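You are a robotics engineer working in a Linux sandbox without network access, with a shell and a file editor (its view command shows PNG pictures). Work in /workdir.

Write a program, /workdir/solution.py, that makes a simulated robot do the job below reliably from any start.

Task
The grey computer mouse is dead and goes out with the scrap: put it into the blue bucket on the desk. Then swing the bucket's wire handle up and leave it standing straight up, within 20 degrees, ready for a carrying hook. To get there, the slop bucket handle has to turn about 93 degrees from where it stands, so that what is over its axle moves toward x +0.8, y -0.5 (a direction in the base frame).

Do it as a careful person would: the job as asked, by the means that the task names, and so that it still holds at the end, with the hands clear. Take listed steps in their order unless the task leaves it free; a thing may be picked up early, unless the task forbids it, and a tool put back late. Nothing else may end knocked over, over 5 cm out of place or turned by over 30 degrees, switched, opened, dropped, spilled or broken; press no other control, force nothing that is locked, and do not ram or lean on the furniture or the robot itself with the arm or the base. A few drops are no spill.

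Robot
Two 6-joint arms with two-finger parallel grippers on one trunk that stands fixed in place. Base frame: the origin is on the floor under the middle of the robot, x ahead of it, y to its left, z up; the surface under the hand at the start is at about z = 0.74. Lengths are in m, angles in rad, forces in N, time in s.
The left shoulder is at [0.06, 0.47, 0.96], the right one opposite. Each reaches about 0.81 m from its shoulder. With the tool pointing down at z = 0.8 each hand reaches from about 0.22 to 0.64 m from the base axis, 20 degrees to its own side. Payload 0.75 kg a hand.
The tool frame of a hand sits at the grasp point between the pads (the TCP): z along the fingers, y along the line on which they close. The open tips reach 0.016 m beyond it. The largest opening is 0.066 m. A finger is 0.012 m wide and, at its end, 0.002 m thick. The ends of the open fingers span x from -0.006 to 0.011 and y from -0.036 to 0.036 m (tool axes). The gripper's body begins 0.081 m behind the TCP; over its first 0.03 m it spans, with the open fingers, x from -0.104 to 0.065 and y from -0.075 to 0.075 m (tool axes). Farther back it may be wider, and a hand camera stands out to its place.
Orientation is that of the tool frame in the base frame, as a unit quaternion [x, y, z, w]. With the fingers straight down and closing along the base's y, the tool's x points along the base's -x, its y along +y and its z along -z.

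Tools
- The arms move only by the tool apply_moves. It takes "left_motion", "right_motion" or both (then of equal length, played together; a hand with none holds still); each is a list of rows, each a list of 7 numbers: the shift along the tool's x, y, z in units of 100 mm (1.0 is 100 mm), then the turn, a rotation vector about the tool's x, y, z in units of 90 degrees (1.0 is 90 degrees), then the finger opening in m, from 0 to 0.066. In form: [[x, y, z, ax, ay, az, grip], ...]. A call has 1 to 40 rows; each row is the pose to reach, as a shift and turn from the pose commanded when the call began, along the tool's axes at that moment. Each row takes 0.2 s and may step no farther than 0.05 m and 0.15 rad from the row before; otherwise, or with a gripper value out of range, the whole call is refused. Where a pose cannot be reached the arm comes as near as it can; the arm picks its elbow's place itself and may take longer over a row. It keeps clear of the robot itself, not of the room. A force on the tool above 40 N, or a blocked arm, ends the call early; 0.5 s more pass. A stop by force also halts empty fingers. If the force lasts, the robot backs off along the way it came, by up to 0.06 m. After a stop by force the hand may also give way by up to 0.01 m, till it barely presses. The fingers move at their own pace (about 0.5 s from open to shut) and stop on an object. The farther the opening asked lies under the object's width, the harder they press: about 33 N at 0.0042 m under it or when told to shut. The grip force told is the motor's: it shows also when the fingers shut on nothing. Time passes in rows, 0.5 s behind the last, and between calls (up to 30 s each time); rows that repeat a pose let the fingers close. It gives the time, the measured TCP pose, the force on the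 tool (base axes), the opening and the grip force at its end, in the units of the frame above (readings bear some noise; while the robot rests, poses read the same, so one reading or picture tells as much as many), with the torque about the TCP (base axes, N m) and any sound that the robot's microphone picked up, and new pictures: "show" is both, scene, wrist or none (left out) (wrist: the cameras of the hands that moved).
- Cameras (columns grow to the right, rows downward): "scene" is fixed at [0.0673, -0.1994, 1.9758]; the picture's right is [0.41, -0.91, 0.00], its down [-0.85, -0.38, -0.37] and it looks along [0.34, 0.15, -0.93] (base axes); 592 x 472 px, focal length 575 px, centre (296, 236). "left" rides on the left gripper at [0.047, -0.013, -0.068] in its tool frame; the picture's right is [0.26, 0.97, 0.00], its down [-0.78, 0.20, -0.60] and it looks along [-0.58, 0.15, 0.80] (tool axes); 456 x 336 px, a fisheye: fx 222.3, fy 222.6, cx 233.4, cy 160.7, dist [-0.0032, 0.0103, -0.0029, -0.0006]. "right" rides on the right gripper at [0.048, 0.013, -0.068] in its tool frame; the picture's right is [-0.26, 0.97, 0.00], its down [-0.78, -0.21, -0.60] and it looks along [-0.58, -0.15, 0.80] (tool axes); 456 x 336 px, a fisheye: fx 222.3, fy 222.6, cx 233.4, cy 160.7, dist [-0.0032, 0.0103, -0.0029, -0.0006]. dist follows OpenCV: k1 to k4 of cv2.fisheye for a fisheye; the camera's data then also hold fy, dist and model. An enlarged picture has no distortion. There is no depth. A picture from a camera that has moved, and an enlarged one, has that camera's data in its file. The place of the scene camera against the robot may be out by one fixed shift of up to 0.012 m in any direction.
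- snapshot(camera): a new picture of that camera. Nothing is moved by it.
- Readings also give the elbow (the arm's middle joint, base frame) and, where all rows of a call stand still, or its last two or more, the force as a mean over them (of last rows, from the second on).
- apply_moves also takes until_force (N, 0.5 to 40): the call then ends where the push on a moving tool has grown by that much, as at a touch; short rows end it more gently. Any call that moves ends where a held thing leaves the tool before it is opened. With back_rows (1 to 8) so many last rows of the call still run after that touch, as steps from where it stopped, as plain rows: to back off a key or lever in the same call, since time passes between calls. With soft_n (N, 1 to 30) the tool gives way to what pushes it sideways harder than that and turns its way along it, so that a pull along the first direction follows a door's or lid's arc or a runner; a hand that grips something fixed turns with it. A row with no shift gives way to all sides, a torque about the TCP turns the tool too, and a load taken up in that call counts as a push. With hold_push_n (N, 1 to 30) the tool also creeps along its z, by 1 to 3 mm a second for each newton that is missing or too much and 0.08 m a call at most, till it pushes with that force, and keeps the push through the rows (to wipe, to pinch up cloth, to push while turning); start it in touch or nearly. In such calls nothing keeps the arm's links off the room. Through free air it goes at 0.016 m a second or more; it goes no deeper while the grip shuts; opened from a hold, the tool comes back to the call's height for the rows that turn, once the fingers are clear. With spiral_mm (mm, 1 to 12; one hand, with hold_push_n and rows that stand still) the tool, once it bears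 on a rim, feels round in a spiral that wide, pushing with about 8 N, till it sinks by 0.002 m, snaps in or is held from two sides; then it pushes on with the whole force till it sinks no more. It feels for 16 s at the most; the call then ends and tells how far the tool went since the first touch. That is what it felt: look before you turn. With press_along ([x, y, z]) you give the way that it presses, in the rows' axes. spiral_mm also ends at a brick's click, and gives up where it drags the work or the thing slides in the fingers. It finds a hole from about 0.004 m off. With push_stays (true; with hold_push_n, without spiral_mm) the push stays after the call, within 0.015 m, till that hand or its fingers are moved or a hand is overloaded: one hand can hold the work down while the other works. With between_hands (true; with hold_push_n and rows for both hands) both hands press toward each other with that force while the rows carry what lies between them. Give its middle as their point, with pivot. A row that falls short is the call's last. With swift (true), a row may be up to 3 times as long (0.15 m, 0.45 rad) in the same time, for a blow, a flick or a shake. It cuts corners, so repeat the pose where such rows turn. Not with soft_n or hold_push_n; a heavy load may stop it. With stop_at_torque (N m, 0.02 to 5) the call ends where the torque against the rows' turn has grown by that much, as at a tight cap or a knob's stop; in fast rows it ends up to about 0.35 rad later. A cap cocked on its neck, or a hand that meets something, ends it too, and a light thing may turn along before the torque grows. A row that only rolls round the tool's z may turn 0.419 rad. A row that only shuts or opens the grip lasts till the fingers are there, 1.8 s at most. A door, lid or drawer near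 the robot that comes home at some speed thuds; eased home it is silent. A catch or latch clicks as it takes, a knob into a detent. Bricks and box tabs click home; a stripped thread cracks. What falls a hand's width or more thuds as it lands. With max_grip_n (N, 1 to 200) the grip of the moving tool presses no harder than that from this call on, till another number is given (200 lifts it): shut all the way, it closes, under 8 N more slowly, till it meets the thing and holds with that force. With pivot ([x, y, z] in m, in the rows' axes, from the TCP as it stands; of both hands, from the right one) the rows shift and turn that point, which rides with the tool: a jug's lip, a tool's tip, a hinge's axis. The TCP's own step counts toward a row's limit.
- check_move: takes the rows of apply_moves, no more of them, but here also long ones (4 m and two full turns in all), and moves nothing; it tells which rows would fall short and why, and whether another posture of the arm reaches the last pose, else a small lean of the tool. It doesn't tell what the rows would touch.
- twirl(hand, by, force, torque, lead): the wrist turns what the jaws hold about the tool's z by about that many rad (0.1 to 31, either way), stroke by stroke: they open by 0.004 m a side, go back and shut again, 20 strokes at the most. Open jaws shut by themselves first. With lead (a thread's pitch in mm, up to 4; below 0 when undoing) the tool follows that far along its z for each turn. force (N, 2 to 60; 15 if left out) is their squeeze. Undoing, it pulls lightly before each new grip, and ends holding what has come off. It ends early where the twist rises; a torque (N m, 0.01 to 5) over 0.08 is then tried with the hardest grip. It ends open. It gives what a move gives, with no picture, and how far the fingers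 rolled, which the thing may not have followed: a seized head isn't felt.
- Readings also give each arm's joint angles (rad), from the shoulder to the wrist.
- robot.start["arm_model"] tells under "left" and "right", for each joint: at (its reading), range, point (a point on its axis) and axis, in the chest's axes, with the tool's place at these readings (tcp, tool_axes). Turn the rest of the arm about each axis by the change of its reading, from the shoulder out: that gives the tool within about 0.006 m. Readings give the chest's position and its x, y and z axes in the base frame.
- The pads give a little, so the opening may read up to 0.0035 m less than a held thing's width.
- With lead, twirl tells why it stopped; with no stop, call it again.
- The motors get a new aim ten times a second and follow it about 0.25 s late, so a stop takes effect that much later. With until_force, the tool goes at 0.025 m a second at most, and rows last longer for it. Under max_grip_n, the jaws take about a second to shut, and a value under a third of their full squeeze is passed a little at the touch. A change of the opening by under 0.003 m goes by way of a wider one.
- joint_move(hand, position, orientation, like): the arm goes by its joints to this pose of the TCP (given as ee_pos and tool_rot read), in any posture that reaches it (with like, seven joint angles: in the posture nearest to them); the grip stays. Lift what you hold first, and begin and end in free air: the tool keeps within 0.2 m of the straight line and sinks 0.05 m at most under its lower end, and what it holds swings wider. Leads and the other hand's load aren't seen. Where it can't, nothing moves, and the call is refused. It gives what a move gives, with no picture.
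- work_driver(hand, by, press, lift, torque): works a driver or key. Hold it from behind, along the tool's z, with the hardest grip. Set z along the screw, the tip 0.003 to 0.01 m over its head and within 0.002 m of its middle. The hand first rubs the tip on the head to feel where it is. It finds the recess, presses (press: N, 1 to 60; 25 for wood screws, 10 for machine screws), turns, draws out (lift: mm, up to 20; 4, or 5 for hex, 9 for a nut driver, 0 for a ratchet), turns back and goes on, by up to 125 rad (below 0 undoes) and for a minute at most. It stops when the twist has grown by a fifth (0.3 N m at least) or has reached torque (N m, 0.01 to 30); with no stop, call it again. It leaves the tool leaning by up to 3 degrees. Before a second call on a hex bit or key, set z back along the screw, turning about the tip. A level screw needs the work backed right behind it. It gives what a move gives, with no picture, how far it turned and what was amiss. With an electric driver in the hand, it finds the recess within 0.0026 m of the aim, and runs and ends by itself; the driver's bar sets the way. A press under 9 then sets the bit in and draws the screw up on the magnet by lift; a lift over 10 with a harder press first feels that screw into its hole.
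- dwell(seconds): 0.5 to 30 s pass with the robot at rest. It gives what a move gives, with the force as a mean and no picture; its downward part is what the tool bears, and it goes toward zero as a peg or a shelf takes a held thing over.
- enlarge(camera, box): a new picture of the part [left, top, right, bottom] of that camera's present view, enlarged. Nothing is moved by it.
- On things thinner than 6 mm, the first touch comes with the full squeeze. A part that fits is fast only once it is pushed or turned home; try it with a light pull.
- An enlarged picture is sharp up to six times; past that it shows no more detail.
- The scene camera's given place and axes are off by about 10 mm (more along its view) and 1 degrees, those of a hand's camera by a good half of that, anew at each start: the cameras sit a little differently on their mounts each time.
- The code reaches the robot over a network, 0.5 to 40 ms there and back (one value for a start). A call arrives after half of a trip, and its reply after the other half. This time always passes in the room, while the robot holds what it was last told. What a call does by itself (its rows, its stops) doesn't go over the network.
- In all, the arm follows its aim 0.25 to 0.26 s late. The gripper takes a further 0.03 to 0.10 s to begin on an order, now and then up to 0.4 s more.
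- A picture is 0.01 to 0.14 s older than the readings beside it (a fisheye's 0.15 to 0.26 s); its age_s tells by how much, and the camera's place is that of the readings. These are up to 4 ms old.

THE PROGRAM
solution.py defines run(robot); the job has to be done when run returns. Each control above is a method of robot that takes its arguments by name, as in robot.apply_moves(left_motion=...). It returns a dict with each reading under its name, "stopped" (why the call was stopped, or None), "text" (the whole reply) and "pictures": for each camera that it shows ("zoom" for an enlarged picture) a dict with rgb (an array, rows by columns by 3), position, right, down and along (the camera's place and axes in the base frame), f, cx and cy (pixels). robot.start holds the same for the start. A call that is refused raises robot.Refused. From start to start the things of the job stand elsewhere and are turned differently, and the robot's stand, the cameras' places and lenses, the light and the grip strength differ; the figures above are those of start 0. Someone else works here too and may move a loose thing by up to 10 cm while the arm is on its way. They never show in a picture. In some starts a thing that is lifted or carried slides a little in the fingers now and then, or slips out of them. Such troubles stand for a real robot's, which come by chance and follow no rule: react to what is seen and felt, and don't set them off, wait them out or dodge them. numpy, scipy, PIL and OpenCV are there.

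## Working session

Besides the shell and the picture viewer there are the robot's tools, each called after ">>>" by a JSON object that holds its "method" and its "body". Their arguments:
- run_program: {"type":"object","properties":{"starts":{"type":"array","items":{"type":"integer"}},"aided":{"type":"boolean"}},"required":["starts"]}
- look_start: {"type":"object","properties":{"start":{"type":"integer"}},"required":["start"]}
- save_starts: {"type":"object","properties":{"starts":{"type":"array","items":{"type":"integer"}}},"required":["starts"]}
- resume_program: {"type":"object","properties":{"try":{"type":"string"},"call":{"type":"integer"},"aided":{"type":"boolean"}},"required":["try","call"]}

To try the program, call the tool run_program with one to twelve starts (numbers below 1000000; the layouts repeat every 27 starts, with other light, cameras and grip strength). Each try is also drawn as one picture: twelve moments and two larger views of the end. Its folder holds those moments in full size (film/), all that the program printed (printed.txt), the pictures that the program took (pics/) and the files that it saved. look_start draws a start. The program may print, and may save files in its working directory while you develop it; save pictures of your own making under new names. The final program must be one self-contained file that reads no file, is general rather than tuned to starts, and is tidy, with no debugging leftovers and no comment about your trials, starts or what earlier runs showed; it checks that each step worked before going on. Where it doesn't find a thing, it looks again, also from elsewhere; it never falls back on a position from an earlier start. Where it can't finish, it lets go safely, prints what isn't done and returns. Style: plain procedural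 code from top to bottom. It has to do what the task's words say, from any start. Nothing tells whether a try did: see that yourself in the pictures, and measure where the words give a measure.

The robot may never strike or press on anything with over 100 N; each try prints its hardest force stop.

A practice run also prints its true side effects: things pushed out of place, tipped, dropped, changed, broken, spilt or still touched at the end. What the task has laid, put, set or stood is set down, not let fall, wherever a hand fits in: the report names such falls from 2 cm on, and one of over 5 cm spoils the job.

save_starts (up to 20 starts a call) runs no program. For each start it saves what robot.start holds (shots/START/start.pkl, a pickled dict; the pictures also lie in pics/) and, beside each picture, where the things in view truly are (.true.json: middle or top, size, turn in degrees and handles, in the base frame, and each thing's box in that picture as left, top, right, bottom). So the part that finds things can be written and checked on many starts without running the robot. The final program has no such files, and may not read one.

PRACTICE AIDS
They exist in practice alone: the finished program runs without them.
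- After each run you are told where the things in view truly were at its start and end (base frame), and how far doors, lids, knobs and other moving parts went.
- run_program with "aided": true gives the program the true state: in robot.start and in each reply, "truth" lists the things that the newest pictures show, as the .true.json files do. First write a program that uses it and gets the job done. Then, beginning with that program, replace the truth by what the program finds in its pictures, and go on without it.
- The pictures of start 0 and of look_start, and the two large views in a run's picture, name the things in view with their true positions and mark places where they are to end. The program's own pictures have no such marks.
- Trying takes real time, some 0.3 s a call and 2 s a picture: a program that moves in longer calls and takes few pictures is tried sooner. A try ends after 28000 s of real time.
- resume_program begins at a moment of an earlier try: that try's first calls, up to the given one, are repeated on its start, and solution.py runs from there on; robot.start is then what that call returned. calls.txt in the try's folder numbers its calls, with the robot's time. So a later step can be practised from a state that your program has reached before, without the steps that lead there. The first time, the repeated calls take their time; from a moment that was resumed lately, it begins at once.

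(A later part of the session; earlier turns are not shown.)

>>> {"method": "resume_program", "body": {"try": "041_start14", "call": 37, "aided": true}}

```text
start 14: the program ran to its end; ended at 373 s after 211 calls; force stops 0; side effects: none; picture: runs/046_start14/film.png
truly, at the start (base frame, m): grey mouse middle [0.486, -0.202, 0.762], turned -118.0 degrees; slop bucket middle [0.441, 0.266, 0.872], turned 39.0 degrees; slop bucket handle middle [0.524, 0.163, 0.978], turned to 93.0 degrees (shut 93.0, open -93.0); grey headphones middle [0.52, -0.485, 1.121], turned -90.0 degrees; computer music button middle [0.376, 0.669, 0.788], slid to -0.0 (shut 0.0, open 0.003); red memory card middle [0.23, 0.61, 0.759], turned -90.0 degrees; blue memory card middle [0.21, 0.61, 0.759], turned -90.0 degrees; memory card rack middle [0.25, 0.61, 0.747], turned -90.0 degrees; microphone boom middle [0.534, -0.7, 1.456], turned to 0.0 degrees (shut 0.0, open 70.0); computer backup button middle [0.376, 0.711, 0.788], slid to -0.0 (shut 0.0, open 0.003)
truly, at the end (base frame, m): grey mouse middle [0.465, 0.272, 0.763], turned -84.0 degrees; slop bucket middle [0.441, 0.271, 0.872], turned 39.0 degrees; slop bucket handle middle [0.443, 0.268, 1.118], turned to 2.0 degrees (shut 93.0, open -93.0); grey headphones middle [0.52, -0.485, 1.121], turned -90.0 degrees; blue memory card middle [0.21, 0.61, 0.759], turned -90.0 degrees; red memory card middle [0.23, 0.61, 0.759], turned -90.0 degrees; memory card rack middle [0.25, 0.61, 0.747], turned -90.0 degrees; computer music button middle [0.376, 0.669, 0.788], slid to -0.0 (shut 0.0, open 0.003); computer backup button middle [0.376, 0.711, 0.788], slid to -0.0 (shut 0.0, open 0.003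)
truly, parts that move: slop bucket handle turns from 93 (shut) to -93 (open) degrees: 93 at the start, 2 to 93 on the way, 2 at the end; computer music button slides from 0 (shut) to 3 (open) mm: -0 at the start, -0 to -0 on the way, -0 at the end; microphone boom turns from 0 (shut) to 70 (open) degrees: 0 at the start, 0 to 0 on the way, 0 at the end; computer backup button slides from 0 (shut) to 3 (open) mm: -0 at the start, -0 to -0 on the way, -0 at the end; channel one pan knob turns from 0 (shut) to 240 (open) degrees: 120 at the start, 120 to 120 on the way, 120 at the end; channel one send knob turns from 0 (shut) to 240 (open) degrees: -0 at the start, -0 to -0 on the way, -0 at the end; channel two pan knob turns from 0 (shut) to 240 (open) degrees: 120 at the start, 120 to 120 on the way, 120 at the end; curved monitor power switch turns from 0 (shut) to 24 (open) degrees: 24 at the start, 24 to 24 on the way, 24 at the end
The mouse has slipped from the fingers.
The mouse lies in the bucket and the handle stands upright.
```

>>> {"method": "resume_program", "body": {"try": "041_start20", "call": 38, "aided": true}}

```text
start 20: the program ran to its end; ended at 270 s after 140 calls; force stops 0; side effects: none; picture: runs/047_start20/film.png
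truly, at the start (base frame, m): grey mouse middle [0.48, -0.302, 0.762], turned -118.0 degrees; slop bucket middle [0.465, 0.134, 0.872], turned -18.0 degrees; slop bucket handle middle [0.424, 0.008, 0.978], turned to 93.0 degrees (shut 93.0, open -93.0); grey headphones middle [0.52, -0.585, 1.121], turned -90.0 degrees; computer music button middle [0.376, 0.569, 0.788], slid to -0.0 (shut 0.0, open 0.003); computer backup button middle [0.376, 0.611, 0.788], slid to -0.0 (shut 0.0, open 0.003); blue memory card middle [0.21, 0.51, 0.759], turned -90.0 degrees; memory card rack middle [0.25, 0.51, 0.747], turned -90.0 degrees; computer write button middle [0.376, 0.653, 0.788], slid to -0.0 (shut 0.0, open 0.003); computer middle [0.45, 0.61, 0.785], turned -90.0 degrees; computer power button middle [0.376, 0.695, 0.788], slid to -0.0 (shut 0.0, open 0.003)
truly, at the end (base frame, m): grey mouse middle [0.458, 0.153, 0.763], turned -39.0 degrees; slop bucket middle [0.466, 0.134, 0.872], turned -18.0 degrees; slop bucket handle middle [0.464, 0.129, 1.118], turned to 2.4 degrees (shut 93.0, open -93.0); grey headphones middle [0.52, -0.585, 1.121], turned -90.0 degrees; mouse mat middle [0.413, -0.2, 0.741], turned -180.0 degrees; computer middle [0.45, 0.61, 0.785], turned -90.0 degrees; remote control pod middle [0.635, -0.525, 0.848], turned -110.0 degrees
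truly, parts that move: slop bucket handle turns from 93 (shut) to -93 (open) degrees: 93 at the start, 2.4 to 93 on the way, 2.4 at the end; computer music button slides from 0 (shut) to 3 (open) mm: -0 at the start, -0 to -0 on the way, -0 at the end; computer backup button slides from 0 (shut) to 3 (open) mm: -0 at the start, -0 to -0 on the way, -0 at the end; computer write button slides from 0 (shut) to 3 (open) mm: -0 at the start, -0 to -0 on the way, -0 at the end; computer power button slides from 0 (shut) to 3 (open) mm: -0 at the start, -0 to -0 on the way, -0 at the end; channel one fader slides from 0 (shut) to 55 (open) mm: -0 at the start, -0 to -0 on the way, -0 at the end; curved monitor power switch turns from 0 (shut) to 24 (open) degrees: 24 at the start, 24 to 24 on the way, 24 at the end
The mouse lies in the bucket and the handle stands upright.
```

>>> {"method": "resume_program", "body": {"try": "038_start252", "call": 91, "aided": true}}

```text
start 252: the program ran to its end; ended at 335 s after 135 calls; force stops 0; side effects: none; picture: runs/048_start252/film.png
truly, at the start (base frame, m): grey mouse middle [0.51, -0.33, 0.762], turned -118.0 degrees; slop bucket middle [0.433, 0.125, 0.872], turned -18.0 degrees; slop bucket handle middle [0.392, -0.001, 0.978], turned to 93.0 degrees (shut 93.0, open -93.0); grey headphones middle [0.52, -0.585, 1.121], turned -90.0 degrees; computer music button middle [0.376, 0.569, 0.788], slid to -0.0 (shut 0.0, open 0.003); blue memory card middle [0.21, 0.51, 0.759], turned -90.0 degrees; memory card rack middle [0.25, 0.51, 0.747], turned -90.0 degrees; computer middle [0.45, 0.61, 0.785], turned -90.0 degrees
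truly, at the end (base frame, m): grey mouse middle [0.455, 0.12, 0.763], turned -75.0 degrees; slop bucket middle [0.434, 0.125, 0.872], turned -18.0 degrees; slop bucket handle middle [0.432, 0.12, 1.118], turned to 2.5 degrees (shut 93.0, open -93.0); grey headphones middle [0.52, -0.585, 1.121], turned -90.0 degrees; blue memory card middle [0.21, 0.51, 0.759], turned -90.0 degrees; memory card rack middle [0.25, 0.51, 0.747], turned -90.0 degrees; computer middle [0.45, 0.61, 0.785], turned -90.0 degrees; mouse mat middle [0.443, -0.228, 0.741], turned -180.0 degrees
truly, parts that move: slop bucket handle turns from 93 (shut) to -93 (open) degrees: 93 at the start, 2.5 to 93 on the way, 2.5 at the end; computer music button slides from 0 (shut) to 3 (open) mm: -0 at the start, -0 to -0 on the way, -0 at the end; computer backup button slides from 0 (shut) to 3 (open) mm: -0 at the start, -0 to -0 on the way, -0 at the end; curved monitor power switch turns from 0 (shut) to 24 (open) degrees: 24 at the start, 24 to 24 on the way, 24 at the end
The mouse lies in the bucket and the handle stands upright.
```

```bash
cd /workdir && for r in 046 047 048; do echo == $r; grep -E "mouse|plan_|\?\?|!!" runs/${r}_*/trace.txt | grep -v "^#.* F \[.*w 0.0[0-9]* $" | cut -c1-170 | sed 's/ err .*//' | head -48; done
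```

```text
== 046
   s11 scene mouse(BACK) ok [0.64, 0.64, 0.63, 0.63, 'n211/211'] [ 0.443 -0.217  0.761 -1.854  0.004]
   plan_pick right tilt 35 side -0.9 room 0.033 [ 0.427 -0.029] from [ 0.443 -0.217 -1.854]
   s13 scene mouse(BACK) ok [0.62, 0.62, 'n211/211'] [ 0.443 -0.218  0.761 -1.854  0.004]
   s18 right mouse(BACK) ok [0.48, 0.2, 0.19, 0.17, 'n244/244'] [ 0.469 -0.215  0.761 -1.854  0.009]
   s21 right mouse(BACK) ok [0.56, 0.56, 0.46, 0.31, 'n233/233'] [ 0.468 -0.215  0.761 -1.854  0.009]
   s24 right mouse(BACK) ok [0.63, 0.63, 0.63, 0.38, 'n196/196'] [ 0.468 -0.215  0.76  -1.854  0.009]
   s28 right mouse(BACK) ok [0.54, 0.54, 0.53, 0.52, 'n262/262'] [ 0.431 -0.023  0.76   2.987  0.014]
   plan_pick left tilt 35 side -1.0 room 0.034 None from [ 0.431 -0.023  2.987]
   s34 scene mouse(BACK) ok [0.66, 0.66, 'n237/239'] [ 0.43  -0.023  0.761  2.983  0.015]
   s39 left mouse(BACK) ok [0.5, 0.5, 0.5, 0.5, 'n250/250'] [ 0.427 -0.021  0.761  2.984  0.015]
   s42 left mouse(BACK) ok [0.43, 0.33, 0.32, 0.24, 'n231/231'] [ 0.427 -0.021  0.761  2.984  0.014]
   s45 left mouse(BACK) ok [0.66, 0.33, 0.26, 0.25, 'n185/185'] [ 0.427 -0.021  0.761  2.983  0.012]
   s46 left mouse(BACK) ok [0.69, 0.42, 0.41, 0.39, 'n234/286'] [ 0.417 -0.017  0.806  2.992  0.279]
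   plan_entry 0.020 pitch 20 0.5s
#71 173.5 move_mouse>lay_in_bucket>over_bucket>hoist>follow  l 11 [0.416 0.001 0.929] F [  8 -12   4] w 0.0002 !! stopped in row 11 (left hand): the held thing left the t
   s56 scene mouse(BACK) ok [0.62, 0.62, 0.62, 0.62, 'n216/216'] [ 0.347 -0.027  0.761 -2.576  0.001]
   plan_pick right tilt 24 side -0.1 room 0.026 [ 0.368 -0.127] from [ 0.347 -0.027 -2.576]
   s58 scene mouse(BACK) ok [0.64, 0.64, 'n216/216'] [ 0.347 -0.027  0.761 -2.583  0.002]
   s62 right mouse(BACK) ok [0.5, 0.49, 0.49, 0.49, 'n231/231'] [ 0.347 -0.027  0.761 -2.585  0.01 ]
   s65 right mouse(BACK) ok [0.45, 0.25, 0.23, 0.19, 'n235/235'] [ 0.347 -0.027  0.761 -2.585  0.015]
   s68 right mouse(BACK) ok [0.53, 0.38, 0.32, 0.31, 'n225/225'] [ 0.347 -0.027  0.761 -2.586  0.021]
   s71 right mouse(BACK) ok [0.57, 0.57, 0.57, 0.56, 'n235/235'] [ 0.373 -0.125  0.76   2.383  0.02 ]
   plan_pick left tilt 37 side -0.7 room 0.034 None from [ 0.373 -0.125  2.383]
   s78 scene mouse(BACK) ok [0.62, 0.62, 'n245/251'] [ 0.373 -0.124  0.76   2.386  0.02 ]
   s79 left bucket ?? MISS [] [ 0.448  0.261 -0.906]
   s82 left mouse(BACK) ok [0.62, 0.61, 0.61, 0.61, 'n254/254'] [ 0.373 -0.124  0.761  2.387  0.013]
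   s85 left mouse(BACK) ok [0.54, 0.35, 0.29, 0.29, 'n231/231'] [ 0.373 -0.124  0.761  2.388  0.01 ]
   s88 left mouse(BACK) ok [0.62, 0.61, 0.61, 0.33, 'n185/185'] [ 0.373 -0.124  0.761  2.388  0.01 ]
   s89 left mouse(BACK) ok [0.67, 0.47, 0.43, 0.42, 'n172/233'] [ 0.365 -0.112  0.791  2.413  0.251]
   plan_entry 0.020 pitch 17 0.4s
   s92 left mouse(BACK) ok [0.58, 0.58, 0.57, 0.57, 'n120/185'] [ 0.462  0.199  1.049 -3.089  0.6  ]
   s93 left bucket ?? MISS [0.28, 0.28, 0.28, 0.28, 'n34/117'] [ 0.447  0.261 -0.905]
   plan_entry 0.020 pitch 29 0.5s
   s97 left mouse(BACK) ok [0.57, 0.57, 0.57, 0.56, 'n203/203'] [ 0.468  0.271  0.766 -3.028  0.008]
   plan_lift 0.004 left [-27  46 -47 185] 1.6s
== 047
   s9 scene mouse ?? MISS [0.11, 0.07, 0.07, 0.07, 'n77/202'] [ 0.415  0.064  0.761 -0.871  0.002]
   s14 scene mouse(BACK) ok [0.59, 0.59, 0.59, 0.59, 'n236/236'] [ 0.449 -0.195  0.762  2.496  0.014]
   plan_pick right tilt 39 side -0.5 room 0.034 [ 0.414 -0.112] from [ 0.449 -0.195  2.496]
   s17 scene mouse(BACK) ok [0.62, 0.62, 'n143/242'] [ 0.448 -0.196  0.762  2.494  0.02 ]
   s19 right bucket ?? MISS [] [ 0.47   0.133 -1.887]
   s22 right mouse(BACK) ok [0.55, 0.54, 0.52, 0.45, 'n253/253'] [ 0.442 -0.2    0.762  2.496  0.018]
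   s25 right mouse(BACK) ok [0.5, 0.33, 0.32, 0.27, 'n228/228'] [ 0.44  -0.2    0.762  2.496  0.016]
   s28 right mouse(BACK) ok [0.59, 0.31, 0.28, 0.27, 'n189/189'] [ 0.44  -0.2    0.762  2.496  0.015]
   s31 right mouse(BACK) ok [0.57, 0.57, 0.57, 0.56, 'n262/262'] [ 0.414 -0.107  0.761  2.505  0.007]
   plan_pick left tilt 45 side -0.5 room 0.024 None from [ 0.414 -0.107  2.505]
   s39 scene mouse(BACK) ok [0.64, 0.64, 'n229/241'] [ 0.414 -0.109  0.761  2.502  0.008]
   s44 left mouse(BACK) ok [0.53, 0.35, 0.32, 0.29, 'n256/256'] [ 0.418 -0.108  0.761  2.503  0.009]
   s47 left mouse(BACK) ok [0.56, 0.32, 0.31, 0.3, 'n193/193'] [ 0.418 -0.109  0.761  2.503  0.009]
   s50 left mouse(BACK) ok [0.53, 0.36, 0.35, 0.34, 'n209/209'] [ 0.417 -0.108  0.761  2.503  0.009]
   s51 left mouse(BACK) ok [0.55, 0.55, 0.55, 0.54, 'n137/210'] [ 0.412 -0.103  0.789  2.489  0.043]
   plan_entry 0.020 pitch 35 0.4s
   s54 left mouse(BACK) ok [0.51, 0.51, 0.51, 0.34, 'n125/209'] [ 0.44   0.095  1.091 -2.578  1.077]
   plan_entry 0.020 pitch 35 0.3s
   s58 left mouse(BACK) ok [0.53, 0.37, 0.36, 0.35, 'n202/202'] [ 0.449  0.149  0.765 -2.234  0.01 ]
   plan_lift 0.024 left [-10  35 -38 181] 2.5s
== 048
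   s9 scene mouse(BACK) ok [0.69, 0.69, 0.37, 0.37, 'n224/224'] [ 0.333 -0.182  0.76  -0.355  0.004]
   plan_pick right tilt 34 side -0.7 room 0.033 [ 0.396 -0.1  ] from [ 0.333 -0.182 -0.355]
   s11 scene mouse(BACK) ok [0.69, 0.69, 'n224/224'] [ 0.334 -0.183  0.76  -0.354  0.005]
   s16 right mouse(BACK) ok [0.47, 0.26, 0.25, 0.19, 'n239/239'] [ 0.341 -0.173  0.761 -0.356  0.005]
   s19 right mouse(BACK) ok [0.57, 0.57, 0.57, 0.24, 'n230/230'] [ 0.342 -0.173  0.761 -0.355  0.002]
   s22 right mouse(BACK) ok [0.66, 0.65, 0.65, 0.45, 'n189/189'] [ 0.343 -0.173  0.761 -0.355  0.002]
   s25 right mouse(BACK) ok [0.59, 0.58, 0.58, 0.58, 'n243/243'] [ 0.394 -0.099  0.761  2.931  0.024]
   plan_pick left tilt 34 side -0.5 room 0.023 None from [ 0.394 -0.099  2.931]
   s32 scene mouse(BACK) ok [0.65, 0.65, 'n186/234'] [ 0.398 -0.099  0.762  2.928  0.032]
   s37 left mouse(BACK) ok [0.57, 0.57, 0.57, 0.55, 'n235/235'] [ 0.4   -0.098  0.762  2.925  0.031]
   s40 left mouse(BACK) ok [0.52, 0.27, 0.26, 0.26, 'n233/233'] [ 0.4   -0.098  0.762  2.925  0.034]
   s43 left mouse(BACK) ok [0.45, 0.39, 0.38, 0.35, 'n189/191'] [ 0.399 -0.097  0.762  2.926  0.037]
   s44 left mouse(BACK) ok [0.5, 0.47, 0.47, 0.39, 'n170/225'] [ 0.397 -0.094  0.802  2.903  0.171]
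   plan_entry 0.020 pitch 23 0.4s
   s47 left mouse(BACK) ok [0.64, 0.62, 0.57, 0.56, 'n181/247'] [ 0.414  0.095  1.071 -3.121  0.313]
   plan_entry 0.020 pitch 23 0.4s
   s51 left mouse(BACK) ok [0.54, 0.54, 0.54, 0.54, 'n205/205'] [ 0.447  0.124  0.765 -2.872  0.014]
   plan_lift 0.024 left [ -6  33 -43 178] 2.7s
```

View /workdir/runs/046_start14/film.png

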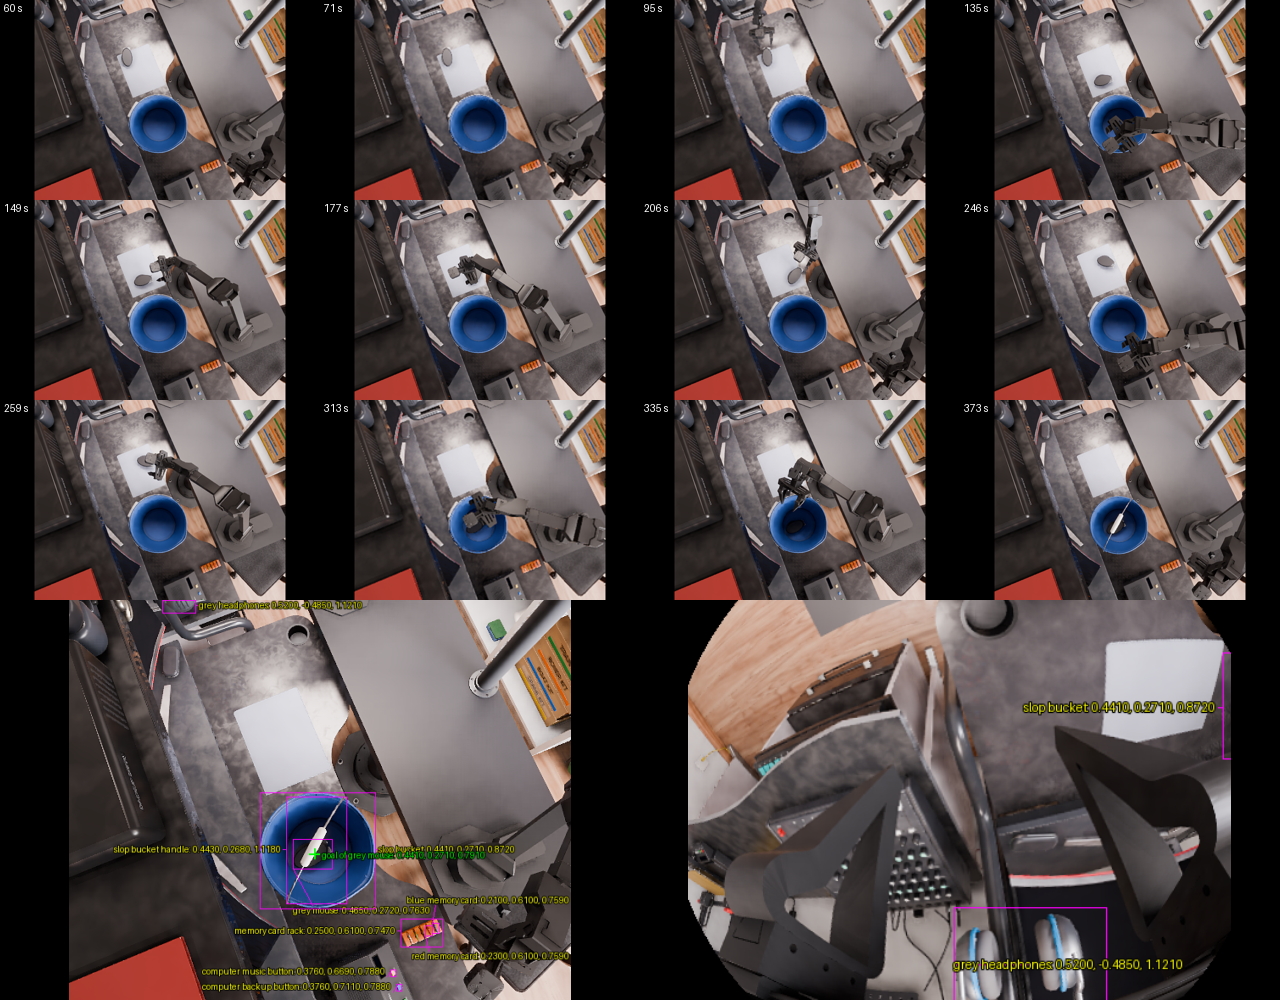

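```bash
cd /workdir && cat > dev/final.sh <<'EOF'
cd /workdir
python - <<'PY'
import glob,ast,collections
s=''.join(open(f).read() for f in sorted(glob.glob('dev/parts/*.py'))).rstrip()+'\n'
open('solution.py','w').write(s)
t=ast.parse(s); loads=collections.Counter(n.id for n in ast.walk(t) if isinstance(n,ast.Name) and isinstance(n.ctx,ast.Load))
top=[n.name for n in t.body if isinstance(n,(ast.FunctionDef,ast.ClassDef))]+[x.id for n in t.body if isinstance(n,ast.Assign) for g in n.targets for x in ast.walk(g) if isinstance(x,ast.Name)]
print('unused',[n for n in top if not loads[n]],'dups',[n for n,c in collections.Counter(top).items() if c>1],'lines',s.count('\n'),'longest',max(map(len,s.split('\n'))))
PY
python -c "import solution"; grep -nE "open\(|pickle|dbg|truth|SPY" solution.py
EOF
bash dev/final.sh; rm -rf dev/parts_v9; cp -r dev/parts dev/parts_v9; cp solution.py dev/solution_v9.py
```

```text
unused [] dups [] lines 1721 longest 152
```

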